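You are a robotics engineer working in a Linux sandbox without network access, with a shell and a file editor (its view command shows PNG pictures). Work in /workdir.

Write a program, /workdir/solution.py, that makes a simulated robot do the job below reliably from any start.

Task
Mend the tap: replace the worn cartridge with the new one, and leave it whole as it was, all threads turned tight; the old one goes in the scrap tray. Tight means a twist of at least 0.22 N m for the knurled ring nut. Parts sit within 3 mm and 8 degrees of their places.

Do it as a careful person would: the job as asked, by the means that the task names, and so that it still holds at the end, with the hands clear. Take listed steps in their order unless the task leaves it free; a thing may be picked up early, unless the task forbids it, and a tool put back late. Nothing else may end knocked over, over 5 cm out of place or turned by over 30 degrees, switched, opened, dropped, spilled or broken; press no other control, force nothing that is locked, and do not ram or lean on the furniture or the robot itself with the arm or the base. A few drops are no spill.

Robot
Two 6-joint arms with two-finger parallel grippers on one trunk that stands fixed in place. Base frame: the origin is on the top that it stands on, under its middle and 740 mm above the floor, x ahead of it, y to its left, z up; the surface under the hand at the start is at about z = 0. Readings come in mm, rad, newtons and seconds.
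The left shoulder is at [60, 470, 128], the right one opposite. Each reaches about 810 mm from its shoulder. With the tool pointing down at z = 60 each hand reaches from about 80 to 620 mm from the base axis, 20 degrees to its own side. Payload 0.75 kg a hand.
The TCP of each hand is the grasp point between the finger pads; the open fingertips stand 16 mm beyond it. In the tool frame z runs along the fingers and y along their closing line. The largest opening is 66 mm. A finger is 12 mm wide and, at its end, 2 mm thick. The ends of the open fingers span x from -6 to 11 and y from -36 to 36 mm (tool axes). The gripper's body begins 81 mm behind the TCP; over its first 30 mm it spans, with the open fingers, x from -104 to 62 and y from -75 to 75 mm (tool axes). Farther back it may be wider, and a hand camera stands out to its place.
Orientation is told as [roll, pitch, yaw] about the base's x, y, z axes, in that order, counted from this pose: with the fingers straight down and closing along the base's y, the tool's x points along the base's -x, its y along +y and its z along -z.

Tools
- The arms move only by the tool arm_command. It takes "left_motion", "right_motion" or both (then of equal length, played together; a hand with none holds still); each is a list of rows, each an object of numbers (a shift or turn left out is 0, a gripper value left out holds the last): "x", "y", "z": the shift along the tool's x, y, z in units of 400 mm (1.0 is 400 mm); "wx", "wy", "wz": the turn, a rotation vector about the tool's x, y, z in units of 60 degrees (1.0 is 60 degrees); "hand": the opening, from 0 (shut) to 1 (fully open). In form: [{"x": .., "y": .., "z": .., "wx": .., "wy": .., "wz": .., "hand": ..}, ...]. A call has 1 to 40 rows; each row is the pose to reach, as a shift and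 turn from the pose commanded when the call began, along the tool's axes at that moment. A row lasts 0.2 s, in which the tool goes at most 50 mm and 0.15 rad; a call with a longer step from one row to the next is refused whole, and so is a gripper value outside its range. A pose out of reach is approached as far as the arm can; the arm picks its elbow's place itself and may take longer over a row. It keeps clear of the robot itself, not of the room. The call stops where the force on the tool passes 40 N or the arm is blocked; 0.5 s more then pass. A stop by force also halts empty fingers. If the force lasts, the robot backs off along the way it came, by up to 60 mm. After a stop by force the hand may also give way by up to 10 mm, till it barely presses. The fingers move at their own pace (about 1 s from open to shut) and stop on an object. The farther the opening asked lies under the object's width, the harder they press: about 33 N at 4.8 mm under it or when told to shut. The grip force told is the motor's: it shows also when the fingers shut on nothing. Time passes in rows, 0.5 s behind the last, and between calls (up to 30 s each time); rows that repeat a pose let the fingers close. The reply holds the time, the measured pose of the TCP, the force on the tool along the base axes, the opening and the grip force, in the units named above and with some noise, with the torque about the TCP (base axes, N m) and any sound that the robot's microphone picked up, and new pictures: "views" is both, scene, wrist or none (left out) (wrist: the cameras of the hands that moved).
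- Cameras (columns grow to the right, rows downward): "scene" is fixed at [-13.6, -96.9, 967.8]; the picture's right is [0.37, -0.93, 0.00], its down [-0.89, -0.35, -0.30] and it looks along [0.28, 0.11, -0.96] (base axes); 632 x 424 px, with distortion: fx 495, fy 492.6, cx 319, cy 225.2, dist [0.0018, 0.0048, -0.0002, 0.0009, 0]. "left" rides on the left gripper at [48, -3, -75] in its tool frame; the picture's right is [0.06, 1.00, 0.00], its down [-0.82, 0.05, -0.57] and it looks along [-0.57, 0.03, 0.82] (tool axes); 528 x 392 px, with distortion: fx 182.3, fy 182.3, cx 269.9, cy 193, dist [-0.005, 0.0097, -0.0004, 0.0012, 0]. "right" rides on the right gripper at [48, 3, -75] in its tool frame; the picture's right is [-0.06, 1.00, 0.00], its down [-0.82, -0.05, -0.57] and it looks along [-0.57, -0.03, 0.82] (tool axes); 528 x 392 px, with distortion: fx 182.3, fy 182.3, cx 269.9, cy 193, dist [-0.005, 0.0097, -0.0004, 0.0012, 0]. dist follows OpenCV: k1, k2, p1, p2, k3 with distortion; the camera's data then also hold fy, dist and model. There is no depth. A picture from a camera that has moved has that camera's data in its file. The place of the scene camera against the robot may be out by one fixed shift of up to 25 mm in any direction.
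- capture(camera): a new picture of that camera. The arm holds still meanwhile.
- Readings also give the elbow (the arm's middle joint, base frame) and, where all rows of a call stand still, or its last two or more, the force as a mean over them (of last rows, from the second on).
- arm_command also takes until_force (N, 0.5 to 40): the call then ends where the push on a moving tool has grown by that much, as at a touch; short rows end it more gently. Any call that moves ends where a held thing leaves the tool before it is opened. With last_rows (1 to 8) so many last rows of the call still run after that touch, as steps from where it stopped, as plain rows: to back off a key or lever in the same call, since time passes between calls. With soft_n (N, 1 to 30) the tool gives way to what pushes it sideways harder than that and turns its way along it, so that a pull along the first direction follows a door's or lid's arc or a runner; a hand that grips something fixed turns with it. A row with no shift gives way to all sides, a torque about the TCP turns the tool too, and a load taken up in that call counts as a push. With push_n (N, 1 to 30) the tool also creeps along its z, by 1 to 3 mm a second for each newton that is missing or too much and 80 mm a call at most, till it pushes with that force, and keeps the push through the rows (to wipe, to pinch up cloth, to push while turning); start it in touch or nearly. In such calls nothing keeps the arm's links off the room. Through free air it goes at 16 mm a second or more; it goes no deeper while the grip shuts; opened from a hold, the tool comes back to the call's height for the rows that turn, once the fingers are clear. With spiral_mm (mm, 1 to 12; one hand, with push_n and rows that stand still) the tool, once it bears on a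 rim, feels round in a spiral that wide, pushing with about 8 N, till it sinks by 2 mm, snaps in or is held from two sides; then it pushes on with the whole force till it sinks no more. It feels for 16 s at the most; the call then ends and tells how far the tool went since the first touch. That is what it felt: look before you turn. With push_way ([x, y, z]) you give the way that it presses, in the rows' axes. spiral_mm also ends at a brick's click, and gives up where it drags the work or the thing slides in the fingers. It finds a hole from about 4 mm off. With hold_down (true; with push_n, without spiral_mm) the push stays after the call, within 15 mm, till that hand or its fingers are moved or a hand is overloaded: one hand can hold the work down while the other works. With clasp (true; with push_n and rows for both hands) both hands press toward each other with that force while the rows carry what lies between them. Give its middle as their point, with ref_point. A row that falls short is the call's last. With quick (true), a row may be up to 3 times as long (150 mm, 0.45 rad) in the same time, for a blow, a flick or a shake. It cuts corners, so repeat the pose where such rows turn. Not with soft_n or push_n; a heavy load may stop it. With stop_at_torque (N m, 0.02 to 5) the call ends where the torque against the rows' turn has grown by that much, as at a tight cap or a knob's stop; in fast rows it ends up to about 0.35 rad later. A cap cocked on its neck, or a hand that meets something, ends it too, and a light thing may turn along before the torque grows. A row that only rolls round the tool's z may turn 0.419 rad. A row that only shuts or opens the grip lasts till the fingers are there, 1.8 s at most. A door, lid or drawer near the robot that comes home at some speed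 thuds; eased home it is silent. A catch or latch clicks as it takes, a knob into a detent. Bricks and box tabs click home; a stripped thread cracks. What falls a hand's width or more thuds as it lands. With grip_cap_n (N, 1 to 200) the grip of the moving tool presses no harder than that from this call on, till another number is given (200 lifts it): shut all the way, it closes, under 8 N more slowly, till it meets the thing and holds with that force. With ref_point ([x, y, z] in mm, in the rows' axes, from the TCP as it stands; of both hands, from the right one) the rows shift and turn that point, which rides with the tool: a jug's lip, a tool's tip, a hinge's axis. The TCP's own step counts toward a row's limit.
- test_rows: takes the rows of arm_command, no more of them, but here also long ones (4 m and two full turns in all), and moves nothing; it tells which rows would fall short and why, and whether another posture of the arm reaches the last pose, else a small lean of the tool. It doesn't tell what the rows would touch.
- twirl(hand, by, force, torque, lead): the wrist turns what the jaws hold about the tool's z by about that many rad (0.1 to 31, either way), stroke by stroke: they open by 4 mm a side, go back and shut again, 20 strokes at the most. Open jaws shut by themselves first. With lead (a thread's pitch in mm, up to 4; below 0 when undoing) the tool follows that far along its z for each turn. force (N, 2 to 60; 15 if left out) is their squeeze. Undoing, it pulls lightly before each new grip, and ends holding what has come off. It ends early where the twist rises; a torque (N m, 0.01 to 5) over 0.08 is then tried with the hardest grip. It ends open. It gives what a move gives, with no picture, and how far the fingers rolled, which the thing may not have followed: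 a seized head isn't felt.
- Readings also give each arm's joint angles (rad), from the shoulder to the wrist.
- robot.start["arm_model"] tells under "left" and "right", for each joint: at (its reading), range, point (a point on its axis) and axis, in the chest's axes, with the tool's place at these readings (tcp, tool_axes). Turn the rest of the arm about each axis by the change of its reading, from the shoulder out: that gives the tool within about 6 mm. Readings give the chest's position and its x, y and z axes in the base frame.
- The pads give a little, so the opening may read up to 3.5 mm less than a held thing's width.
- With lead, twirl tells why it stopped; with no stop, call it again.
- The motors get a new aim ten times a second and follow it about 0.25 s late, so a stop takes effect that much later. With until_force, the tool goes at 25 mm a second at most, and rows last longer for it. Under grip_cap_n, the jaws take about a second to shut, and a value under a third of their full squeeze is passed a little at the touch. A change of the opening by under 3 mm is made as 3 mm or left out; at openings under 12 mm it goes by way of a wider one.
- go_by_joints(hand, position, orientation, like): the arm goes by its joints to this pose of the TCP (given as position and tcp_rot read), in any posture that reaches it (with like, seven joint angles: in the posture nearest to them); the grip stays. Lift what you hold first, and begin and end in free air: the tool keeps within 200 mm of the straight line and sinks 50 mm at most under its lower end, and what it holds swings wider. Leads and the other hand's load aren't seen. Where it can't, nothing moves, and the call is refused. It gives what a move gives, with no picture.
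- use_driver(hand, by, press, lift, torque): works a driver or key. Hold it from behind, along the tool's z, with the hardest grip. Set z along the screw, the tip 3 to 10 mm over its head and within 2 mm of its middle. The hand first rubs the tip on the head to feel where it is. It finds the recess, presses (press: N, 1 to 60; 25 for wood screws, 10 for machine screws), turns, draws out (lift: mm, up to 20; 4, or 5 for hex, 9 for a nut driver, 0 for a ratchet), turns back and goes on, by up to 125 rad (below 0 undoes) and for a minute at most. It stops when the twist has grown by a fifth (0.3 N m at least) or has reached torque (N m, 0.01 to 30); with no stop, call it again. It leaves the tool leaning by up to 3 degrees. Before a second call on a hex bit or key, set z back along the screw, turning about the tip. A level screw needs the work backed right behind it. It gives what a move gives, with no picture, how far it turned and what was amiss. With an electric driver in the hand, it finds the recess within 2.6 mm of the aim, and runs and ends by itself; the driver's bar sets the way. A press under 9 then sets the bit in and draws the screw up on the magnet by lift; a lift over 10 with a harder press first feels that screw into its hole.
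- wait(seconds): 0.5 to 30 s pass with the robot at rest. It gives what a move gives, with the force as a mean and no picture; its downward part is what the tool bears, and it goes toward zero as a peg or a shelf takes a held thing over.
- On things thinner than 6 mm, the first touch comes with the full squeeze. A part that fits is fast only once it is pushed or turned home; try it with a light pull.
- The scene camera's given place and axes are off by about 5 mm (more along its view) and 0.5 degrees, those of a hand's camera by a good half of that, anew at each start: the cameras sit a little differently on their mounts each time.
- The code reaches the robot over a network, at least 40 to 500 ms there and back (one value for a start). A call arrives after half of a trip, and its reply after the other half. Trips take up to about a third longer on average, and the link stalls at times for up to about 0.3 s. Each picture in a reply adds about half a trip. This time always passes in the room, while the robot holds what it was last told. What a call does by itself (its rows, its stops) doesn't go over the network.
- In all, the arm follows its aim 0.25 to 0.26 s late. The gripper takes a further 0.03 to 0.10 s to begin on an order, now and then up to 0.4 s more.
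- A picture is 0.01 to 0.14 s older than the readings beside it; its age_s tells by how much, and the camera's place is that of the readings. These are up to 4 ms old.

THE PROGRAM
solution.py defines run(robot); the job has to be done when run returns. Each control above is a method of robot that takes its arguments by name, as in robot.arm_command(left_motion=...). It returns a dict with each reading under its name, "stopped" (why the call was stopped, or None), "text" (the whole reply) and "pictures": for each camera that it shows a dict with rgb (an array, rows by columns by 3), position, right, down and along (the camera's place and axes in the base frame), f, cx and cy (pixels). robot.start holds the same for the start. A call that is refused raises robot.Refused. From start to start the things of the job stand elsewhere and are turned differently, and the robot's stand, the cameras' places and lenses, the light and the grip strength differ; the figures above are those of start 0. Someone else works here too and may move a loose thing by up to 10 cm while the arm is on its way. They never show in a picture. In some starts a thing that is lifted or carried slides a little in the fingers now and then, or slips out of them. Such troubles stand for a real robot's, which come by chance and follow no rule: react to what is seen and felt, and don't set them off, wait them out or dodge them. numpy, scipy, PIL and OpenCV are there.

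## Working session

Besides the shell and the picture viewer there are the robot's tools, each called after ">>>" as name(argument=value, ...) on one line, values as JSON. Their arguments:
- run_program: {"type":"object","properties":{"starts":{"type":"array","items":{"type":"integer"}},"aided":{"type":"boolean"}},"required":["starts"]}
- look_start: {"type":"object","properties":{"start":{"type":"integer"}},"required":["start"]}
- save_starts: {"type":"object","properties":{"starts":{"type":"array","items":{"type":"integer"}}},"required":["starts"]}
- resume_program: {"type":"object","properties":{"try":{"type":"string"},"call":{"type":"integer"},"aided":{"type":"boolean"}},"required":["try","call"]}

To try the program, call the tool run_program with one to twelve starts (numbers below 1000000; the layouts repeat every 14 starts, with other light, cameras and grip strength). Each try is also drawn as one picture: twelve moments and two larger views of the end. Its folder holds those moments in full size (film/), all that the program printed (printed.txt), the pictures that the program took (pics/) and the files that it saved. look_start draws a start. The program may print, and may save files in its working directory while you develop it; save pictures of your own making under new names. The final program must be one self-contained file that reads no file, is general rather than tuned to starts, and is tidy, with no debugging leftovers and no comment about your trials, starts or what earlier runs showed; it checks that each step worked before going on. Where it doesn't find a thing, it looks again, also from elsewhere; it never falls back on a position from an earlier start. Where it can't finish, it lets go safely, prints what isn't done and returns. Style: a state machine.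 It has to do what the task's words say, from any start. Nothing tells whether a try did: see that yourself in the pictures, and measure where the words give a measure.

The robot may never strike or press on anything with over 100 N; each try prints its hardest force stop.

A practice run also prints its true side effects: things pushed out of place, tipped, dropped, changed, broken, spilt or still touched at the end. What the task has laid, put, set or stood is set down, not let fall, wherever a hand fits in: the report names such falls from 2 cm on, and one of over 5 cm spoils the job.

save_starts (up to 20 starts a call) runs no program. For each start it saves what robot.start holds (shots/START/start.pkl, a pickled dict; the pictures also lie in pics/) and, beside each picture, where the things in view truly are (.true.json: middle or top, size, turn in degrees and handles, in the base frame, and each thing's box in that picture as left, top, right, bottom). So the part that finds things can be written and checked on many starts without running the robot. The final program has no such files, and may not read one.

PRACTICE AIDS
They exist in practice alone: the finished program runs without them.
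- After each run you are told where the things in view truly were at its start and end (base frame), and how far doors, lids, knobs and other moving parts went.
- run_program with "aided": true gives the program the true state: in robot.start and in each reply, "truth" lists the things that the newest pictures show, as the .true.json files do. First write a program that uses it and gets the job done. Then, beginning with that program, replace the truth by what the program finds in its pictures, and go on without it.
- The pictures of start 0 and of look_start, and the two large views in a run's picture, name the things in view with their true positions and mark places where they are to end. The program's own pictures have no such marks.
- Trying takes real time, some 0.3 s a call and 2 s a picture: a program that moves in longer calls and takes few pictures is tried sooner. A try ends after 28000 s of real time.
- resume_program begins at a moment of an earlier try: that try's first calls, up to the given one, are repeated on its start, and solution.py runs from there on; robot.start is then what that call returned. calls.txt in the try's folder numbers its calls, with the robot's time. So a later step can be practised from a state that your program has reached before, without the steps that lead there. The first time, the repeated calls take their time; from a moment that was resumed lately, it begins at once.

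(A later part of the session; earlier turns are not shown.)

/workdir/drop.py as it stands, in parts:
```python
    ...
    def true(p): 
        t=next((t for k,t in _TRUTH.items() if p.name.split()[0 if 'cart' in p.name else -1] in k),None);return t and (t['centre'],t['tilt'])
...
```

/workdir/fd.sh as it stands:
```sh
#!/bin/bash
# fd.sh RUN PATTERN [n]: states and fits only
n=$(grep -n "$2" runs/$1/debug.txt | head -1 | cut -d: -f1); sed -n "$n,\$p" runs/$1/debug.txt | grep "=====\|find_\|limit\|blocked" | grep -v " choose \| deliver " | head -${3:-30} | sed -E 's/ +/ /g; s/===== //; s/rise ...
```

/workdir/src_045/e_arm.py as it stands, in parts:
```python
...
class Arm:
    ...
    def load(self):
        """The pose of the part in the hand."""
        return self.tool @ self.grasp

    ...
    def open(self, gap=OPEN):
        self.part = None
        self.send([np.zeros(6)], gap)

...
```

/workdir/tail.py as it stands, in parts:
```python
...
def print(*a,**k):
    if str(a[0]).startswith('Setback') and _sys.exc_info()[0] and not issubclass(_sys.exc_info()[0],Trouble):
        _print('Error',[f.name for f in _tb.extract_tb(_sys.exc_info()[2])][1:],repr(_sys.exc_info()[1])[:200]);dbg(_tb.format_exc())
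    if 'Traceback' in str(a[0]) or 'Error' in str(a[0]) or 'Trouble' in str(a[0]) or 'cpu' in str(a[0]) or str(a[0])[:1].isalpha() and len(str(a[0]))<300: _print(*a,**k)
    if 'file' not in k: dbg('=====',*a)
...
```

>>> run_program(starts=[118,119,120,121,122,123,124,125,126,127,128,129])

```text
start 118: the program ran to its end; ended at 593 s after 315 calls; force stops 0; side effects: none; picture: runs/045_start118/film.png
truly, at the start (base frame, mm): new cartridge middle [175.0, -190.0, 31.0], turned -55.0 degrees; chrome shroud middle [215.0, -50.0, 99.0], turned -90.0 degrees; tap lever middle [215.0, -82.0, 137.0], turned -90.0 degrees; scrap tray top [225.0, -400.0, 4.0], turned -90.0 degrees; scrap tray middle [225.0, -400.0, 15.0], turned -90.0 degrees; mixer tap leaflet middle [484.0, -307.0, 133.0], turned -87.0 degrees
truly, at the end (base frame, mm): new cartridge middle [215.0, -50.0, 109.0], turned 6.0 degrees; chrome shroud middle [215.0, -50.0, 99.0], turned -91.0 degrees; tap lever middle [214.0, -81.0, 137.0], turned -91.0 degrees; worn cartridge middle [224.0, -403.0, 35.0], turned -91.0 degrees; scrap tray top [225.0, -400.0, 4.0], turned -90.0 degrees; scrap tray middle [225.0, -400.0, 15.0], turned -90.0 degrees; mixer tap leaflet middle [484.0, -307.0, 133.0], turned -87.0 degrees
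     0 s  survey 
    53 s  take_stock 
    71 s  choose 
    71 s  take_off lever
    78 s  lift_off lever
    83 s  deliver lever
    83 s  park lever
    97 s  choose lever
    97 s  take_off shroud
   108 s  lift_off shroud
   116 s  deliver shroud
   116 s  park shroud
   130 s  choose shroud
   130 s  unscrew ring nut
   187 s  lift_off ring nut
   193 s  deliver ring nut
   193 s  park ring nut
   207 s  choose ring nut
   207 s  take_off worn cartridge
   224 s  lift_off worn cartridge
   230 s  deliver worn cartridge
   230 s  scrap worn cartridge
   247 s  choose worn cartridge
   247 s  check_tray worn cartridge
   248 s  choose worn cartridge
   248 s  fetch new cartridge
   280 s  deliver new cartridge
   280 s  put_on new cartridge
   315 s  choose new cartridge
   315 s  check_seat new cartridge
    it sits 0.5 mm over its seat
   316 s  choose new cartridge
   316 s  fetch ring nut
   336 s  deliver ring nut
   336 s  put_on ring nut
   382 s  choose ring nut
   382 s  tighten ring nut
    the ring nut took a twist of 0.45 N m
   501 s  choose ring nut
   501 s  fetch shroud
   512 s  deliver shroud
   512 s  put_on shroud
   545 s  choose shroud
   545 s  check_seat shroud
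    it sits 1.4 mm over its seat and has snapped in
   547 s  choose shroud
   547 s  fetch lever
   558 s  deliver lever
   558 s  put_on lever
   582 s  choose lever
   582 s  check_seat lever
    it sits -0.2 mm over its seat and has snapped in
   584 s  choose lever
The tap is mended.

start 119: the program ran to its end; ended at 591 s after 310 calls; force stops 0; side effects: none; picture: runs/045_start119/film.png
truly, at the start (base frame, mm): new cartridge middle [209.0, -262.0, 31.0], turned 65.0 degrees; chrome shroud middle [215.0, -50.0, 99.0], turned -90.0 degrees; tap lever middle [215.0, -82.0, 137.0], turned -90.0 degrees; scrap tray top [225.0, -400.0, 4.0], turned -90.0 degrees; scrap tray middle [225.0, -400.0, 15.0], turned -90.0 degrees; mixer tap leaflet middle [536.0, -167.0, 133.0], turned -90.0 degrees
truly, at the end (base frame, mm): chrome shroud middle [215.0, -50.0, 99.0], turned -97.0 degrees; tap lever middle [215.0, -81.0, 137.0], turned -91.0 degrees; worn cartridge middle [228.0, -402.0, 35.0], turned -90.0 degrees; scrap tray top [225.0, -400.0, 4.0], turned -90.0 degrees; scrap tray middle [225.0, -400.0, 15.0], turned -90.0 degrees; mixer tap leaflet middle [536.0, -167.0, 133.0], turned -90.0 degrees
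     0 s  survey 
    52 s  take_stock 
    71 s  choose 
    71 s  take_off lever
    79 s  lift_off lever
    83 s  deliver lever
    83 s  park lever
    98 s  choose lever
    98 s  take_off shroud
   107 s  lift_off shroud
   117 s  deliver shroud
   117 s  park shroud
   141 s  choose shroud
   141 s  unscrew ring nut
   215 s  lift_off ring nut
   220 s  deliver ring nut
   220 s  park ring nut
   236 s  choose ring nut
   236 s  take_off worn cartridge
   254 s  lift_off worn cartridge
   259 s  deliver worn cartridge
   259 s  scrap worn cartridge
   277 s  choose worn cartridge
   277 s  check_tray worn cartridge
   278 s  choose worn cartridge
   278 s  fetch new cartridge
   302 s  deliver new cartridge
   302 s  put_on new cartridge
   331 s  choose new cartridge
   331 s  check_seat new cartridge
    it sits 0.2 mm over its seat
   332 s  choose new cartridge
   332 s  fetch ring nut
   344 s  deliver ring nut
   344 s  put_on ring nut
   385 s  choose ring nut
   385 s  tighten ring nut
    the ring nut took a twist of 0.48 N m
   481 s  choose ring nut
   481 s  fetch shroud
   502 s  deliver shroud
   502 s  put_on shroud
   540 s  choose shroud
   540 s  check_seat shroud
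    it sits 2.3 mm over its seat and has snapped in
   542 s  choose shroud
   542 s  fetch lever
   554 s  deliver lever
   554 s  put_on lever
   579 s  choose lever
   579 s  check_seat lever
    it sits -0.1 mm over its seat and has snapped in
   582 s  choose lever
The tap is mended.

start 120: the program ran to its end; ended at 561 s after 317 calls; force stops 0; side effects: none; picture: runs/045_start120/film.png
truly, at the start (base frame, mm): new cartridge middle [83.0, -106.0, 31.0], turned 94.0 degrees; chrome shroud middle [215.0, 50.0, 99.0], turned -90.0 degrees; tap lever middle [215.0, 18.0, 137.0], turned -90.0 degrees; scrap tray top [225.0, -300.0, 4.0], turned -90.0 degrees; mixer tap leaflet middle [453.0, -174.0, 133.0], turned -97.0 degrees; scrap tray middle [225.0, -300.0, 15.0], turned -90.0 degrees
truly, at the end (base frame, mm): chrome shroud middle [215.0, 50.0, 99.0], turned -94.0 degrees; tap lever middle [215.0, 18.0, 137.0], turned -90.0 degrees; worn cartridge middle [225.0, -300.0, 35.0], turned -76.0 degrees; scrap tray top [225.0, -300.0, 4.0], turned -90.0 degrees; scrap tray middle [225.0, -300.0, 15.0], turned -90.0 degrees; mixer tap leaflet middle [453.0, -174.0, 133.0], turned -97.0 degrees
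     0 s  survey 
    44 s  take_stock 
    58 s  choose 
    58 s  take_off lever
    65 s  lift_off lever
    69 s  deliver lever
    69 s  park lever
    84 s  choose lever
    84 s  take_off shroud
    94 s  lift_off shroud
   103 s  deliver shroud
   103 s  park shroud
   117 s  choose shroud
   117 s  unscrew ring nut
   180 s  lift_off ring nut
   186 s  deliver ring nut
   186 s  park ring nut
   200 s  choose ring nut
   200 s  take_off worn cartridge
   214 s  lift_off worn cartridge
   218 s  deliver worn cartridge
   218 s  park worn cartridge
   233 s  choose worn cartridge
   233 s  fetch worn cartridge
   250 s  deliver worn cartridge
   250 s  scrap worn cartridge
   267 s  choose worn cartridge
   267 s  check_tray worn cartridge
   268 s  choose worn cartridge
   268 s  fetch new cartridge
   305 s  deliver new cartridge
   305 s  put_on new cartridge
   330 s  choose new cartridge
   330 s  check_seat new cartridge
    it sits 0.4 mm over its seat
   332 s  choose new cartridge
   332 s  fetch ring nut
   342 s  deliver ring nut
   342 s  put_on ring nut
   380 s  choose ring nut
   380 s  tighten ring nut
    the ring nut took a twist of 0.43 N m
   473 s  choose ring nut
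   473 s  fetch shroud
   484 s  deliver shroud
   484 s  put_on shroud
   516 s  choose shroud
   516 s  check_seat shroud
    it sits -0.9 mm over its seat and has snapped in
   518 s  choose shroud
   518 s  fetch lever
   530 s  deliver lever
   530 s  put_on lever
   555 s  choose lever
   555 s  check_seat lever
    it sits -0.1 mm over its seat and has snapped in
   557 s  choose lever
The tap is mended.

start 121: the program ran to its end; ended at 656 s after 371 calls; force stops 0; side effects: none; picture: runs/045_start121/film.png
truly, at the start (base frame, mm): new cartridge middle [194.0, -82.0, 31.0], turned 82.0 degrees; chrome shroud middle [215.0, 50.0, 99.0], turned -90.0 degrees; tap lever middle [215.0, 18.0, 137.0], turned -90.0 degrees; scrap tray top [225.0, -300.0, 4.0], turned -90.0 degrees; mixer tap leaflet middle [417.0, -116.0, 133.0], turned -84.0 degrees; scrap tray middle [225.0, -300.0, 15.0], turned -90.0 degrees
truly, at the end (base frame, mm): chrome shroud middle [215.0, 50.0, 99.0], turned -82.0 degrees; tap lever middle [214.0, 18.0, 137.0], turned -91.0 degrees; worn cartridge middle [229.0, -301.0, 35.0], turned -30.0 degrees; scrap tray top [225.0, -300.0, 4.0], turned -90.0 degrees; scrap tray middle [225.0, -300.0, 15.0], turned -90.0 degrees; mixer tap leaflet middle [417.0, -116.0, 133.0], turned -84.0 degrees
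     0 s  survey 
    44 s  take_stock 
    58 s  choose 
    58 s  take_off lever
    64 s  lift_off lever
    69 s  deliver lever
    69 s  park lever
    83 s  choose lever
    83 s  take_off shroud
    92 s  lift_off shroud
   101 s  deliver shroud
   101 s  park shroud
   116 s  choose shroud
   116 s  unscrew ring nut
   182 s  lift_off ring nut
   189 s  deliver ring nut
   189 s  park ring nut
   203 s  choose ring nut
   203 s  take_off worn cartridge
Setback: the fingers did not close on the worn cartridge
   216 s  doubt worn cartridge
   216 s  recover worn cartridge
   219 s  choose worn cartridge
   219 s  take_off worn cartridge
   273 s  lift_off worn cartridge
   278 s  deliver worn cartridge
   278 s  park worn cartridge
   291 s  choose worn cartridge
   291 s  fetch worn cartridge
   306 s  deliver worn cartridge
   306 s  scrap worn cartridge
   322 s  choose worn cartridge
   322 s  check_tray worn cartridge
   323 s  choose worn cartridge
   323 s  fetch new cartridge
   349 s  deliver new cartridge
   349 s  park new cartridge
   362 s  choose new cartridge
   362 s  fetch new cartridge
   380 s  deliver new cartridge
   380 s  put_on new cartridge
   403 s  choose new cartridge
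   403 s  check_seat new cartridge
    it sits 0.6 mm over its seat
   405 s  choose new cartridge
   405 s  fetch ring nut
   416 s  deliver ring nut
   416 s  put_on ring nut
   453 s  choose ring nut
   453 s  tighten ring nut
    the ring nut took a twist of 0.38 N m
   553 s  choose ring nut
   553 s  fetch shroud
   564 s  deliver shroud
   564 s  put_on shroud
   593 s  choose shroud
   593 s  check_seat shroud
    it sits -0.6 mm over its seat and has snapped in
   595 s  choose shroud
   595 s  fetch lever
   606 s  deliver lever
   606 s  put_on lever
   631 s  choose lever
   631 s  check_seat lever
    it sits 0.3 mm over its seat
   633 s  push_home lever
   650 s  check_seat lever
    it sits -0.1 mm over its seat and has snapped in
   652 s  choose lever
The tap is mended.

start 122: the program ran to its end; ended at 666 s after 302 calls; force stops 0; side effects: none; picture: runs/045_start122/film.png
truly, at the start (base frame, mm): new cartridge middle [184.0, -189.0, 31.0], turned -120.0 degrees; chrome shroud middle [215.0, -50.0, 99.0], turned -90.0 degrees; tap lever middle [215.0, -82.0, 137.0], turned -90.0 degrees; scrap tray top [225.0, -400.0, 4.0], turned -90.0 degrees; scrap tray middle [225.0, -400.0, 15.0], turned -90.0 degrees
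truly, at the end (base frame, mm): new cartridge middle [215.0, -49.0, 109.0], turned 119.0 degrees; chrome shroud middle [215.0, -50.0, 99.0], turned -96.0 degrees; tap lever middle [213.0, -81.0, 137.0], turned -94.0 degrees; worn cartridge middle [224.0, -401.0, 35.0], turned -31.0 degrees; scrap tray top [225.0, -400.0, 4.0], turned -90.0 degrees; scrap tray middle [225.0, -400.0, 15.0], turned -90.0 degrees
     0 s  survey 
    60 s  take_stock 
    81 s  choose 
    81 s  take_off lever
    93 s  lift_off lever
    98 s  deliver lever
    98 s  park lever
   116 s  choose lever
   116 s  take_off shroud
   129 s  lift_off shroud
   140 s  deliver shroud
   140 s  park shroud
   158 s  choose shroud
   158 s  unscrew ring nut
   232 s  lift_off ring nut
   240 s  deliver ring nut
   240 s  park ring nut
   260 s  choose ring nut
   260 s  take_off worn cartridge
   280 s  lift_off worn cartridge
   286 s  deliver worn cartridge
   286 s  scrap worn cartridge
   306 s  choose worn cartridge
   306 s  check_tray worn cartridge
   308 s  choose worn cartridge
   308 s  fetch new cartridge
   335 s  deliver new cartridge
   335 s  put_on new cartridge
   371 s  choose new cartridge
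   371 s  check_seat new cartridge
    it sits -0.0 mm over its seat
   374 s  choose new cartridge
   374 s  fetch ring nut
   388 s  deliver ring nut
   388 s  put_on ring nut
   438 s  choose ring nut
   438 s  tighten ring nut
    the ring nut took a twist of 0.50 N m
   550 s  choose ring nut
   550 s  fetch shroud
   565 s  deliver shroud
   565 s  put_on shroud
   602 s  choose shroud
   602 s  check_seat shroud
    it sits 2.5 mm over its seat and has snapped in
   605 s  choose shroud
   605 s  fetch lever
   619 s  deliver lever
   619 s  put_on lever
   652 s  choose lever
   652 s  check_seat lever
    it sits -0.3 mm over its seat and has snapped in
   655 s  choose lever
The tap is mended.

start 123: the program ran to its end; ended at 601 s after 301 calls; force stops 1, the hardest at 42 N; side effects: none; picture: runs/045_start123/film.png
truly, at the start (base frame, mm): new cartridge middle [251.0, -192.0, 31.0], turned 149.0 degrees; chrome shroud middle [215.0, -50.0, 99.0], turned -90.0 degrees; tap lever middle [215.0, -82.0, 137.0], turned -90.0 degrees; scrap tray top [225.0, -400.0, 4.0], turned -90.0 degrees; scrap tray middle [225.0, -400.0, 15.0], turned -90.0 degrees; mixer tap leaflet middle [510.0, -324.0, 133.0], turned -86.0 degrees
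truly, at the end (base frame, mm): new cartridge middle [215.0, -49.0, 109.0], turned 110.0 degrees; chrome shroud middle [215.0, -50.0, 99.0], turned -92.0 degrees; tap lever middle [216.0, -81.0, 137.0], turned -88.0 degrees; worn cartridge middle [227.0, -399.0, 35.0], turned -31.0 degrees; scrap tray top [225.0, -400.0, 4.0], turned -90.0 degrees; scrap tray middle [225.0, -400.0, 15.0], turned -90.0 degrees; mixer tap leaflet middle [510.0, -324.0, 133.0], turned -86.0 degrees
     0 s  survey 
    55 s  take_stock 
    74 s  choose 
    74 s  take_off lever
    81 s  lift_off lever
    86 s  deliver lever
    86 s  park lever
   100 s  choose lever
   100 s  take_off shroud
   110 s  lift_off shroud
   120 s  deliver shroud
   120 s  park shroud
   136 s  choose shroud
   136 s  unscrew ring nut
   195 s  lift_off ring nut
   201 s  deliver ring nut
   201 s  park ring nut
   218 s  choose ring nut
   218 s  take_off worn cartridge
   235 s  lift_off worn cartridge
   240 s  deliver worn cartridge
   240 s  scrap worn cartridge
   258 s  choose worn cartridge
   258 s  check_tray worn cartridge
   259 s  choose worn cartridge
   259 s  fetch new cartridge
   283 s  deliver new cartridge
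   283 s  put_on new cartridge
Setback: the right arm stopped in row 4 (right hand): the force on the tool passed its limit at 42 N (the readings are from after the stop); the commanded pose is now the measured one
   305 s  recover new cartridge
   308 s  choose new cartridge
   308 s  check_seat new cartridge
    it sits -0.6 mm over its seat
   333 s  choose new cartridge
   333 s  fetch ring nut
   361 s  deliver ring nut
   361 s  put_on ring nut
   406 s  choose ring nut
   406 s  tighten ring nut
    the ring nut took a twist of 0.47 N m
   507 s  choose ring nut
   507 s  fetch shroud
   519 s  deliver shroud
   519 s  put_on shroud
   547 s  choose shroud
   547 s  check_seat shroud
    it sits 1.4 mm over its seat and has snapped in
   549 s  choose shroud
   549 s  fetch lever
   561 s  deliver lever
   561 s  put_on lever
   589 s  choose lever
   589 s  check_seat lever
    it sits 0.0 mm over its seat and has snapped in
   591 s  choose lever
The tap is mended.

start 124: the program ran to its end; ended at 590 s after 326 calls; force stops 0; side effects: none; picture: runs/045_start124/film.png
truly, at the start (base frame, mm): new cartridge middle [342.0, 87.0, 31.0], turned 135.0 degrees; chrome shroud middle [215.0, 50.0, 99.0], turned -90.0 degrees; tap lever middle [215.0, 18.0, 137.0], turned -90.0 degrees; scrap tray top [225.0, -300.0, 4.0], turned -90.0 degrees; mixer tap leaflet middle [503.0, -182.0, 133.0], turned -94.0 degrees; scrap tray middle [225.0, -300.0, 15.0], turned -90.0 degrees
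truly, at the end (base frame, mm): chrome shroud middle [215.0, 50.0, 99.0], turned -94.0 degrees; tap lever middle [215.0, 18.0, 137.0], turned -90.0 degrees; worn cartridge middle [224.0, -303.0, 35.0], turned -150.0 degrees; scrap tray top [225.0, -300.0, 4.0], turned -90.0 degrees; scrap tray middle [225.0, -300.0, 15.0], turned -90.0 degrees; mixer tap leaflet middle [503.0, -182.0, 133.0], turned -94.0 degrees
     0 s  survey 
    47 s  take_stock 
    61 s  choose 
    61 s  take_off lever
    69 s  lift_off lever
    73 s  deliver lever
    73 s  park lever
    90 s  choose lever
    90 s  take_off shroud
    99 s  lift_off shroud
   108 s  deliver shroud
   108 s  park shroud
   123 s  choose shroud
   123 s  unscrew ring nut
   188 s  lift_off ring nut
   195 s  deliver ring nut
   195 s  park ring nut
   209 s  choose ring nut
   209 s  take_off worn cartridge
   223 s  lift_off worn cartridge
   227 s  deliver worn cartridge
   227 s  park worn cartridge
   242 s  choose worn cartridge
   242 s  fetch worn cartridge
   258 s  deliver worn cartridge
   258 s  scrap worn cartridge
   274 s  choose worn cartridge
   274 s  check_tray worn cartridge
   275 s  choose worn cartridge
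   275 s  fetch new cartridge
   304 s  deliver new cartridge
   304 s  put_on new cartridge
   329 s  choose new cartridge
   329 s  check_seat new cartridge
    it sits -0.1 mm over its seat
   331 s  choose new cartridge
   331 s  fetch ring nut
   343 s  deliver ring nut
   343 s  put_on ring nut
   383 s  choose ring nut
   383 s  tighten ring nut
    the ring nut took a twist of 0.45 N m
   496 s  choose ring nut
   496 s  fetch shroud
   508 s  deliver shroud
   508 s  put_on shroud
   541 s  choose shroud
   541 s  check_seat shroud
    it sits -1.0 mm over its seat and has snapped in
   543 s  choose shroud
   543 s  fetch lever
   555 s  deliver lever
   555 s  put_on lever
   583 s  choose lever
   583 s  check_seat lever
    it sits -0.1 mm over its seat and has snapped in
   585 s  choose lever
The tap is mended.

start 125: the program ran to its end; ended at 568 s after 318 calls; force stops 0; side effects: none; picture: runs/045_start125/film.png
truly, at the start (base frame, mm): new cartridge middle [173.0, -229.0, 31.0], turned -159.0 degrees; chrome shroud middle [215.0, -50.0, 99.0], turned -90.0 degrees; tap lever middle [215.0, -82.0, 137.0], turned -90.0 degrees; scrap tray top [311.0, -206.0, 4.0], turned 159.0 degrees; scrap tray middle [311.0, -206.0, 15.0], turned 159.0 degrees; mixer tap leaflet middle [615.0, -121.0, 133.0], turned -81.0 degrees
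truly, at the end (base frame, mm): new cartridge middle [215.0, -50.0, 109.0], turned -87.0 degrees; chrome shroud middle [215.0, -50.0, 99.0], turned -93.0 degrees; tap lever middle [214.0, -82.0, 137.0], turned -92.0 degrees; worn cartridge middle [312.0, -203.0, 35.0], turned -105.0 degrees; scrap tray top [311.0, -206.0, 4.0], turned 159.0 degrees; scrap tray middle [311.0, -206.0, 15.0], turned 159.0 degrees
     0 s  survey 
    51 s  take_stock 
    69 s  choose 
    69 s  take_off lever
    78 s  lift_off lever
    82 s  deliver lever
    82 s  park lever
    98 s  choose lever
    98 s  take_off shroud
   107 s  lift_off shroud
   116 s  deliver shroud
   116 s  park shroud
   130 s  choose shroud
   130 s  unscrew ring nut
   190 s  lift_off ring nut
   195 s  deliver ring nut
   195 s  park ring nut
   209 s  choose ring nut
   209 s  take_off worn cartridge
   226 s  lift_off worn cartridge
   229 s  deliver worn cartridge
   229 s  scrap worn cartridge
   244 s  choose worn cartridge
   244 s  check_tray worn cartridge
   244 s  choose worn cartridge
   244 s  fetch new cartridge
   279 s  deliver new cartridge
   279 s  put_on new cartridge
   314 s  choose new cartridge
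   314 s  check_seat new cartridge
    it sits 0.5 mm over its seat
   315 s  choose new cartridge
   315 s  fetch ring nut
   339 s  deliver ring nut
   339 s  put_on ring nut
   385 s  choose ring nut
   385 s  tighten ring nut
    the ring nut took a twist of 0.50 N m
   483 s  choose ring nut
   483 s  fetch shroud
   493 s  deliver shroud
   493 s  put_on shroud
   522 s  choose shroud
   522 s  check_seat shroud
    it sits 1.0 mm over its seat and has snapped in
   524 s  choose shroud
   524 s  fetch lever
   534 s  deliver lever
   534 s  put_on lever
   557 s  choose lever
   557 s  check_seat lever
    it sits 0.0 mm over its seat and has snapped in
   560 s  choose lever
The tap is mended.

start 126: the program ran to its end; ended at 630 s after 324 calls; force stops 0; side effects: none; picture: runs/045_start126/film.png
truly, at the start (base frame, mm): new cartridge middle [325.0, 1.0, 31.0], turned 120.0 degrees; chrome shroud middle [215.0, 50.0, 99.0], turned -90.0 degrees; tap lever middle [215.0, 18.0, 137.0], turned -90.0 degrees; scrap tray top [212.0, -259.0, 4.0], turned -172.0 degrees; scrap tray middle [212.0, -259.0, 15.0], turned -172.0 degrees; mixer tap leaflet middle [569.0, -110.0, 133.0], turned -110.0 degrees
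truly, at the end (base frame, mm): chrome shroud middle [215.0, 50.0, 99.0], turned -103.0 degrees; tap lever middle [215.0, 18.0, 137.0], turned -90.0 degrees; worn cartridge middle [211.0, -260.0, 35.0], turned 0.0 degrees; scrap tray top [212.0, -259.0, 4.0], turned -172.0 degrees; scrap tray middle [212.0, -259.0, 15.0], turned -172.0 degrees
     0 s  survey 
    45 s  take_stock 
    59 s  choose 
    59 s  take_off lever
    66 s  lift_off lever
    71 s  deliver lever
    71 s  park lever
    87 s  choose lever
    87 s  take_off shroud
    96 s  lift_off shroud
   105 s  deliver shroud
   105 s  park shroud
   119 s  choose shroud
   119 s  unscrew ring nut
   183 s  lift_off ring nut
   190 s  deliver ring nut
   190 s  park ring nut
   205 s  choose ring nut
   205 s  take_off worn cartridge
   219 s  lift_off worn cartridge
   223 s  deliver worn cartridge
   223 s  park worn cartridge
   242 s  choose worn cartridge
   242 s  search worn cartridge
   265 s  choose worn cartridge
   265 s  fetch worn cartridge
   305 s  deliver worn cartridge
   305 s  scrap worn cartridge
   330 s  choose worn cartridge
   330 s  check_tray worn cartridge
   331 s  choose worn cartridge
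   331 s  fetch new cartridge
   362 s  deliver new cartridge
   362 s  put_on new cartridge
   388 s  choose new cartridge
   388 s  check_seat new cartridge
    it sits 0.4 mm over its seat
   390 s  choose new cartridge
   390 s  fetch ring nut
   401 s  deliver ring nut
   401 s  put_on ring nut
   438 s  choose ring nut
   438 s  tighten ring nut
    the ring nut took a twist of 0.45 N m
   540 s  choose ring nut
   540 s  fetch shroud
   551 s  deliver shroud
   551 s  put_on shroud
   580 s  choose shroud
   580 s  check_seat shroud
    it sits -2.2 mm over its seat and has snapped in
   583 s  choose shroud
   583 s  fetch lever
   594 s  deliver lever
   594 s  put_on lever
   623 s  choose lever
   623 s  check_seat lever
    it sits 0.4 mm over its seat and has snapped in
   625 s  choose lever
The tap is mended.

start 127: the program ran to its end; ended at 610 s after 334 calls; force stops 0; side effects: none; picture: runs/045_start127/film.png
truly, at the start (base frame, mm): new cartridge middle [130.0, -47.0, 31.0], turned 175.0 degrees; chrome shroud middle [165.0, 100.0, 99.0], turned -90.0 degrees; tap lever middle [165.0, 68.0, 137.0], turned -90.0 degrees; scrap tray top [122.0, -197.0, 4.0], turned -130.0 degrees; mixer tap leaflet middle [412.0, -135.0, 133.0], turned -75.0 degrees; scrap tray middle [122.0, -197.0, 15.0], turned -130.0 degrees
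truly, at the end (base frame, mm): chrome shroud middle [165.0, 100.0, 99.0], turned -90.0 degrees; tap lever middle [165.0, 68.0, 137.0], turned -89.0 degrees; worn cartridge middle [122.0, -199.0, 35.0], turned -17.0 degrees; scrap tray top [122.0, -197.0, 4.0], turned -130.0 degrees; scrap tray middle [122.0, -197.0, 15.0], turned -130.0 degrees; mixer tap leaflet middle [412.0, -135.0, 133.0], turned -75.0 degrees
     0 s  survey 
    47 s  take_stock 
    62 s  choose 
    62 s  take_off lever
    69 s  lift_off lever
    74 s  deliver lever
    74 s  park lever
    88 s  choose lever
    88 s  take_off shroud
    98 s  lift_off shroud
   108 s  deliver shroud
   108 s  park shroud
   123 s  choose shroud
   123 s  unscrew ring nut
   190 s  lift_off ring nut
   196 s  deliver ring nut
   196 s  park ring nut
   220 s  choose ring nut
   220 s  take_off worn cartridge
   234 s  lift_off worn cartridge
   239 s  deliver worn cartridge
   239 s  park worn cartridge
   253 s  choose worn cartridge
   253 s  fetch worn cartridge
   270 s  deliver worn cartridge
   270 s  scrap worn cartridge
   284 s  choose worn cartridge
   284 s  check_tray worn cartridge
   285 s  choose worn cartridge
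   285 s  fetch new cartridge
   319 s  deliver new cartridge
   319 s  put_on new cartridge
   343 s  choose new cartridge
   343 s  check_seat new cartridge
    it sits 0.6 mm over its seat
   345 s  choose new cartridge
   345 s  fetch ring nut
   358 s  deliver ring nut
   358 s  put_on ring nut
   393 s  choose ring nut
   393 s  tighten ring nut
    the ring nut took a twist of 0.46 N m
   499 s  choose ring nut
   499 s  fetch shroud
   513 s  deliver shroud
   513 s  put_on shroud
   543 s  choose shroud
   543 s  check_seat shroud
    it sits -0.0 mm over its seat and has snapped in
   545 s  choose shroud
   545 s  fetch lever
   558 s  deliver lever
   558 s  put_on lever
   584 s  choose lever
   584 s  check_seat lever
    it sits 0.1 mm over its seat
   586 s  push_home lever
   603 s  check_seat lever
    it sits -0.2 mm over its seat and has snapped in
   605 s  choose lever
The tap is mended.

start 128: the program ran to its end; ended at 845 s after 388 calls; force stops 0; side effects: none; picture: runs/045_start128/film.png
truly, at the start (base frame, mm): new cartridge middle [144.0, -79.0, 31.0], turned -3.0 degrees; chrome shroud middle [115.0, 50.0, 99.0], turned -90.0 degrees; tap lever middle [115.0, 18.0, 137.0], turned -90.0 degrees; scrap tray top [99.0, -200.0, 4.0], turned 100.0 degrees; mixer tap leaflet middle [359.0, -207.0, 133.0], turned -106.0 degrees; scrap tray middle [99.0, -200.0, 15.0], turned 100.0 degrees
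truly, at the end (base frame, mm): chrome shroud middle [115.0, 50.0, 99.0], turned -89.0 degrees; tap lever middle [115.0, 18.0, 137.0], turned -90.0 degrees; worn cartridge middle [101.0, -198.0, 35.0], turned -149.0 degrees; scrap tray top [99.0, -200.0, 4.0], turned 100.0 degrees; mixer tap leaflet middle [359.0, -207.0, 133.0], turned -106.0 degrees; scrap tray middle [99.0, -200.0, 15.0], turned 100.0 degrees
     0 s  survey 
    49 s  take_stock 
    64 s  choose 
    64 s  take_off lever
    74 s  lift_off lever
    79 s  deliver lever
    79 s  park lever
    96 s  choose lever
    96 s  take_off shroud
   108 s  lift_off shroud
   118 s  deliver shroud
   118 s  park shroud
   136 s  choose shroud
   136 s  unscrew ring nut
   240 s  lift_off ring nut
   246 s  deliver ring nut
   246 s  park ring nut
   264 s  choose ring nut
   264 s  take_off worn cartridge
   282 s  lift_off worn cartridge
   288 s  deliver worn cartridge
   288 s  park worn cartridge
   305 s  choose worn cartridge
   305 s  fetch worn cartridge
   322 s  deliver worn cartridge
   322 s  scrap worn cartridge
Setback: the worn cartridge slipped in the fingers
   326 s  recover worn cartridge
   329 s  choose worn cartridge
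   329 s  take_off worn cartridge
   352 s  missing worn cartridge
Setback: the worn cartridge is not where it was
   352 s  recover worn cartridge
   382 s  choose worn cartridge
   382 s  search worn cartridge
   406 s  choose worn cartridge
   406 s  fetch worn cartridge
   456 s  deliver worn cartridge
   456 s  scrap worn cartridge
   476 s  choose worn cartridge
   476 s  check_tray worn cartridge
   478 s  choose worn cartridge
   478 s  fetch new cartridge
   517 s  deliver new cartridge
   517 s  put_on new cartridge
   546 s  choose new cartridge
   546 s  check_seat new cartridge
    it sits 0.4 mm over its seat
   548 s  choose new cartridge
   548 s  fetch ring nut
   563 s  deliver ring nut
   563 s  put_on ring nut
   607 s  choose ring nut
   607 s  tighten ring nut
    the ring nut took a twist of 0.47 N m
   732 s  choose ring nut
   732 s  fetch shroud
   745 s  deliver shroud
   745 s  put_on shroud
   782 s  choose shroud
   782 s  check_seat shroud
    it sits -0.3 mm over its seat and has snapped in
   785 s  choose shroud
   785 s  fetch lever
   799 s  deliver lever
   799 s  put_on lever
   836 s  choose lever
   836 s  check_seat lever
    it sits 0.1 mm over its seat and has snapped in
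   839 s  choose lever
The tap is mended.

start 129: the program ran to its end; ended at 577 s after 313 calls; force stops 0; side effects: none; picture: runs/045_start129/film.png
truly, at the start (base frame, mm): new cartridge middle [107.0, 11.0, 31.0], turned -174.0 degrees; chrome shroud middle [215.0, 50.0, 99.0], turned -90.0 degrees; tap lever middle [215.0, 18.0, 137.0], turned -90.0 degrees; scrap tray top [264.0, -124.0, 4.0], turned 57.0 degrees; scrap tray middle [264.0, -124.0, 15.0], turned 57.0 degrees; mixer tap leaflet middle [584.0, -137.0, 133.0], turned -100.0 degrees
truly, at the end (base frame, mm): chrome shroud middle [215.0, 50.0, 99.0], turned 176.0 degrees; tap lever middle [215.0, 18.0, 137.0], turned -90.0 degrees; worn cartridge middle [264.0, -123.0, 35.0], turned -30.0 degrees; scrap tray top [264.0, -124.0, 4.0], turned 57.0 degrees; scrap tray middle [264.0, -124.0, 15.0], turned 57.0 degrees
     0 s  survey 
    46 s  take_stock 
    60 s  choose 
    60 s  take_off lever
    68 s  lift_off lever
    72 s  deliver lever
    72 s  park lever
    88 s  choose lever
    88 s  take_off shroud
    98 s  lift_off shroud
   106 s  deliver shroud
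   106 s  park shroud
   122 s  choose shroud
   122 s  unscrew ring nut
   185 s  lift_off ring nut
   190 s  deliver ring nut
   190 s  park ring nut
   205 s  choose ring nut
   205 s  take_off worn cartridge
   219 s  lift_off worn cartridge
   223 s  deliver worn cartridge
   223 s  park worn cartridge
   238 s  choose worn cartridge
   238 s  fetch worn cartridge
   256 s  deliver worn cartridge
   256 s  scrap worn cartridge
   272 s  choose worn cartridge
   272 s  check_tray worn cartridge
   273 s  choose worn cartridge
   273 s  fetch new cartridge
   306 s  deliver new cartridge
   306 s  put_on new cartridge
   333 s  choose new cartridge
   333 s  check_seat new cartridge
    it sits 0.5 mm over its seat
   335 s  choose new cartridge
   335 s  fetch ring nut
   347 s  deliver ring nut
   347 s  put_on ring nut
   383 s  choose ring nut
   383 s  tighten ring nut
    the ring nut took a twist of 0.44 N m
   481 s  choose ring nut
   481 s  fetch shroud
   498 s  deliver shroud
   498 s  put_on shroud
   527 s  choose shroud
   527 s  check_seat shroud
    it sits -0.3 mm over its seat and has snapped in
   529 s  choose shroud
   529 s  fetch lever
   541 s  deliver lever
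   541 s  put_on lever
   570 s  choose lever
   570 s  check_seat lever
    it sits -0.2 mm over its seat and has snapped in
   572 s  choose lever
The tap is mended.
```

```bash
cd /workdir && cp solution.py solution_045.py.txt && ls runs/045_start118 runs/045_start118/film | head -30 && python3 - <<'E'
import cv2,numpy as np
ims=[]
for s in range(118,130):
    a=cv2.imread(f'/workdir/runs/045_start{s}/film.png');b=cv2.resize(a[600:,:640],(512,320),interpolation=cv2.INTER_AREA);cv2.putText(b,str(s),(6,20),0,.7,(255,255,255),2);ims.append(b)
cv2.imwrite('/workdir/v/a.png',np.vstack([np.hstack(ims[i:i+3]) for i in range(0,12,3)]))
E
```

```text
runs/045_start118:
calls.txt
film
film.png
pics
printed.txt
solution.py

runs/045_start118/film:
00_0s.png
01_21s.png
02_52s.png
03_81s.png
04_107s.png
05_135s.png
06_182s.png
07_228s.png
08_295s.png
09_367s.png
10_492s.png
11_593s.png
```

View /workdir/v/a.png

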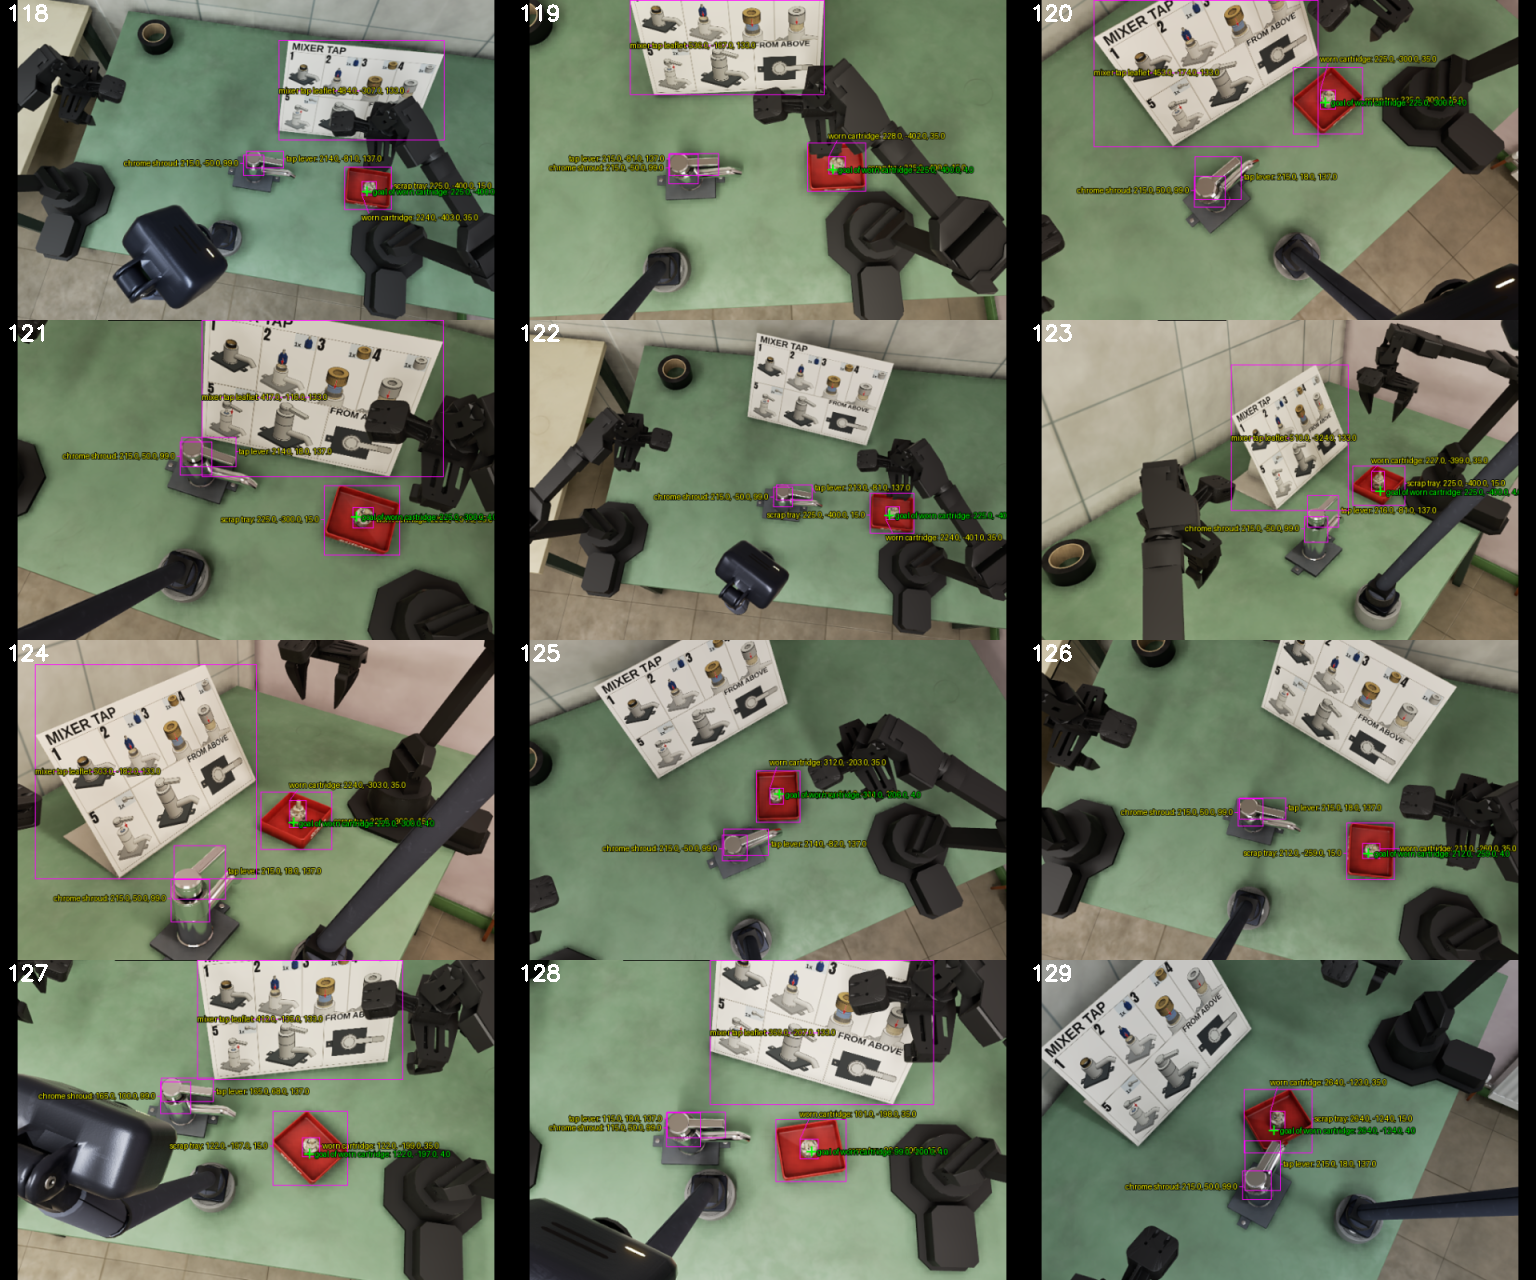

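```bash
cd /workdir && cmp solution.py solution_045.py.txt && echo same && wc -l solution.py && ls && ls src && ls -d tries/* 2>/dev/null | tail -15
```

```text
same
2230 solution.py
__pycache__
an1.py
an2.py
an3.py
an4.py
ba0.py
ba1.pkl
ba1.py
ba2.py
ba3.py
ba4.py
build.sh
cal_all.pkl
ch.sh
chaos.py
data
dev.py
drop.py
e1.py
e10.py
e11.py
e12.py
e13.py
e14.py
e15.py
e16.py
e17.py
e2.py
e3.py
e4.py
e5.py
e6.py
e7.py
e8.py
e9.py
ed.py
ev.sh
fd.sh
fing.py
fs.sh
harvest.py
jid.py
jid2.py
jid3.py
ld.py
lib.py
lint.py
mk.sh
mont.py
old_g_job.py.txt
p.py
pic.py
pics
redo.py
replay.py
runs
shots
snap.py
snaps
solution.py
solution_045.py.txt
src
src_025
src_027
src_040
src_044
src_045
st.sh
start0
stop.py
t1.py
t10.py
t11.py
t12.py
t13.py
t14.py
t15.py
t16.py
t17.py
t18.py
t19.py
t2.py
t20.py
t21.py
t22.py
t23.py
t24.py
t25.py
t26.py
t27.py
t28.py
t29.py
t3.py
t30.py
t31.py
t32.py
t33.py
t34.py
t4.py
t5.py
t6.py
t7.py
t8.py
t9.py
tail.py
tl.sh
v
zoom.py
a_geom.py
b_edges.py
c_shapes.py
d_sight.py
e_arm.py
f_bench.py
g_job.py
```

```bash
cd /workdir && cat st.sh fs.sh && grep -n "open(\|np.load\|pickle\|imwrite\|imread\|truth" solution.py | head
```

```text
#!/bin/bash
# st.sh RUN [from line pattern]: the states of a run in brief
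grep "=====" runs/$1/debug.txt | grep -v " choose \| deliver " | sed -E 's/===== +//; s/ s  / /; s/ cartridge//; s/ring //' | tr '\n' ';' | cut -c${2:-1}-; echo
#!/bin/bash
./fd.sh "$1" "$2" ${3:-40} 135 | sed -E "s/\['[a-z ]*'\] //; s/find_//; s/'TRUE', //; s/\.0,/,/g; s/axis //; s/ +/ /g; s/\[ /[/g; s/\. / /g"
4:parts) are fitted to the pictures, which tells how far the arm's readings are from the truth and where
1148:    def open(self, gap=OPEN):
1694:        arm.open(min(OPEN, arm.width + (10 if abs(arm.tool[2, 1]) > 0.3 else 18)))
1696:        arm.open()
1761:        arm.open()
2107:        arm.open(38 if part is bench.shroud else 0)
2110:        arm.open()
2144:            arm.open()
2154:            arm.open()
2222:                arm.open()
```

```bash
cd /workdir && ls runs | tail -15; ls runs/045_129 | head -20; ls runs/045_129/film | head -30; cat runs/045_129/printed.txt | head -50; cat start0/pics/000_scene.true.json 2>/dev/null | head -80; ls shots | head
```

```text
042_start0
043_start0
044_start0
045_start118
045_start119
045_start120
045_start121
045_start122
045_start123
045_start124
045_start125
045_start126
045_start127
045_start128
045_start129
0
1
10
11
12
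13
14
15
16
17ls: cannot access 'runs/045_129': No such file or directory
ls: cannot access 'runs/045_129/film': No such file or directory
cat: runs/045_129/printed.txt: No such file or directory
```

```bash
cd /workdir && ls runs/045_start129 runs/045_start129/film; cat runs/045_start129/printed.txt | head -50; ls shots/0 shots/0/pics; python3 -c "
import json,glob
f=glob.glob('shots/0/pics/*scene*.true.json')[0]
d=json.load(open(f))
print(json.dumps(d)[:3500])
"
```

```text
runs/045_start129:
calls.txt
film
film.png
pics
printed.txt
solution.py

runs/045_start129/film:
00_0s.png
01_25s.png
02_57s.png
03_88s.png
04_111s.png
05_140s.png
06_179s.png
07_227s.png
08_291s.png
09_383s.png
10_492s.png
11_577s.png
     0 s  survey 
    46 s  take_stock 
    60 s  choose 
    60 s  take_off lever
    68 s  lift_off lever
    72 s  deliver lever
    72 s  park lever
    88 s  choose lever
    88 s  take_off shroud
    98 s  lift_off shroud
   106 s  deliver shroud
   106 s  park shroud
   122 s  choose shroud
   122 s  unscrew ring nut
   185 s  lift_off ring nut
   190 s  deliver ring nut
   190 s  park ring nut
   205 s  choose ring nut
   205 s  take_off worn cartridge
   219 s  lift_off worn cartridge
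   223 s  deliver worn cartridge
   223 s  park worn cartridge
   238 s  choose worn cartridge
   238 s  fetch worn cartridge
   256 s  deliver worn cartridge
   256 s  scrap worn cartridge
   272 s  choose worn cartridge
   272 s  check_tray worn cartridge
   273 s  choose worn cartridge
   273 s  fetch new cartridge
   306 s  deliver new cartridge
   306 s  put_on new cartridge
   333 s  choose new cartridge
   333 s  check_seat new cartridge
    it sits 0.5 mm over its seat
   335 s  choose new cartridge
   335 s  fetch ring nut
   347 s  deliver ring nut
   347 s  put_on ring nut
   383 s  choose ring nut
   383 s  tighten ring nut
    the ring nut took a twist of 0.44 N m
   481 s  choose ring nut
   481 s  fetch shroud
   498 s  deliver shroud
   498 s  put_on shroud
   527 s  choose shroud
   527 s  check_seat shroud
    it sits -0.3 mm over its seat and has snapped in
   529 s  choose shroud
shots/0:
pics
start.pkl

shots/0/pics:
000_left.json
000_left.png
000_left.true.json
000_right.json
000_right.png
000_right.true.json
000_scene.json
000_scene.png
000_scene.true.json
{"time_s": 0.0, "things": [{"name": "new cartridge", "centre": [325.0, 1.0, 31.0], "size": [35.0, 35.0, 62.0], "yaw": 120.0, "tilt": 0, "foot_top_z": [0.0, 62.0], "box": [318, 183, 335, 203]}, {"name": "chrome shroud", "centre": [215.0, 50.0, 99.0], "size": [57.0, 57.0, 42.0], "yaw": -90.0, "tilt": 0, "foot_top_z": [78.0, 120.0], "box": [263, 203, 296, 238]}, {"name": "tap lever", "centre": [215.0, 18.0, 137.0], "size": [105.0, 42.0, 25.0], "yaw": -90.0, "tilt": 0, "foot_top_z": [124.0, 149.0], "box": [266, 200, 325, 234]}, {"name": "scrap tray", "top": [212.0, -259.0, 4.0], "size": [124.0, 104.0], "yaw": -172.0}, {"name": "scrap tray", "centre": [212.0, -259.0, 15.0], "size": [130.0, 110.0, 30.0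], "yaw": -172.0, "tilt": 0, "foot_top_z": [0.0, 30.0], "box": [397, 252, 467, 330]}, {"name": "mixer tap leaflet", "centre": [569.0, -110.0, 133.0], "size": [420.0, 193.0, 265.0], "yaw": -110.0, "tilt": 0, "foot_top_z": [0.0, 265.0], "box": [313, -1, 571, 206]}]}
```

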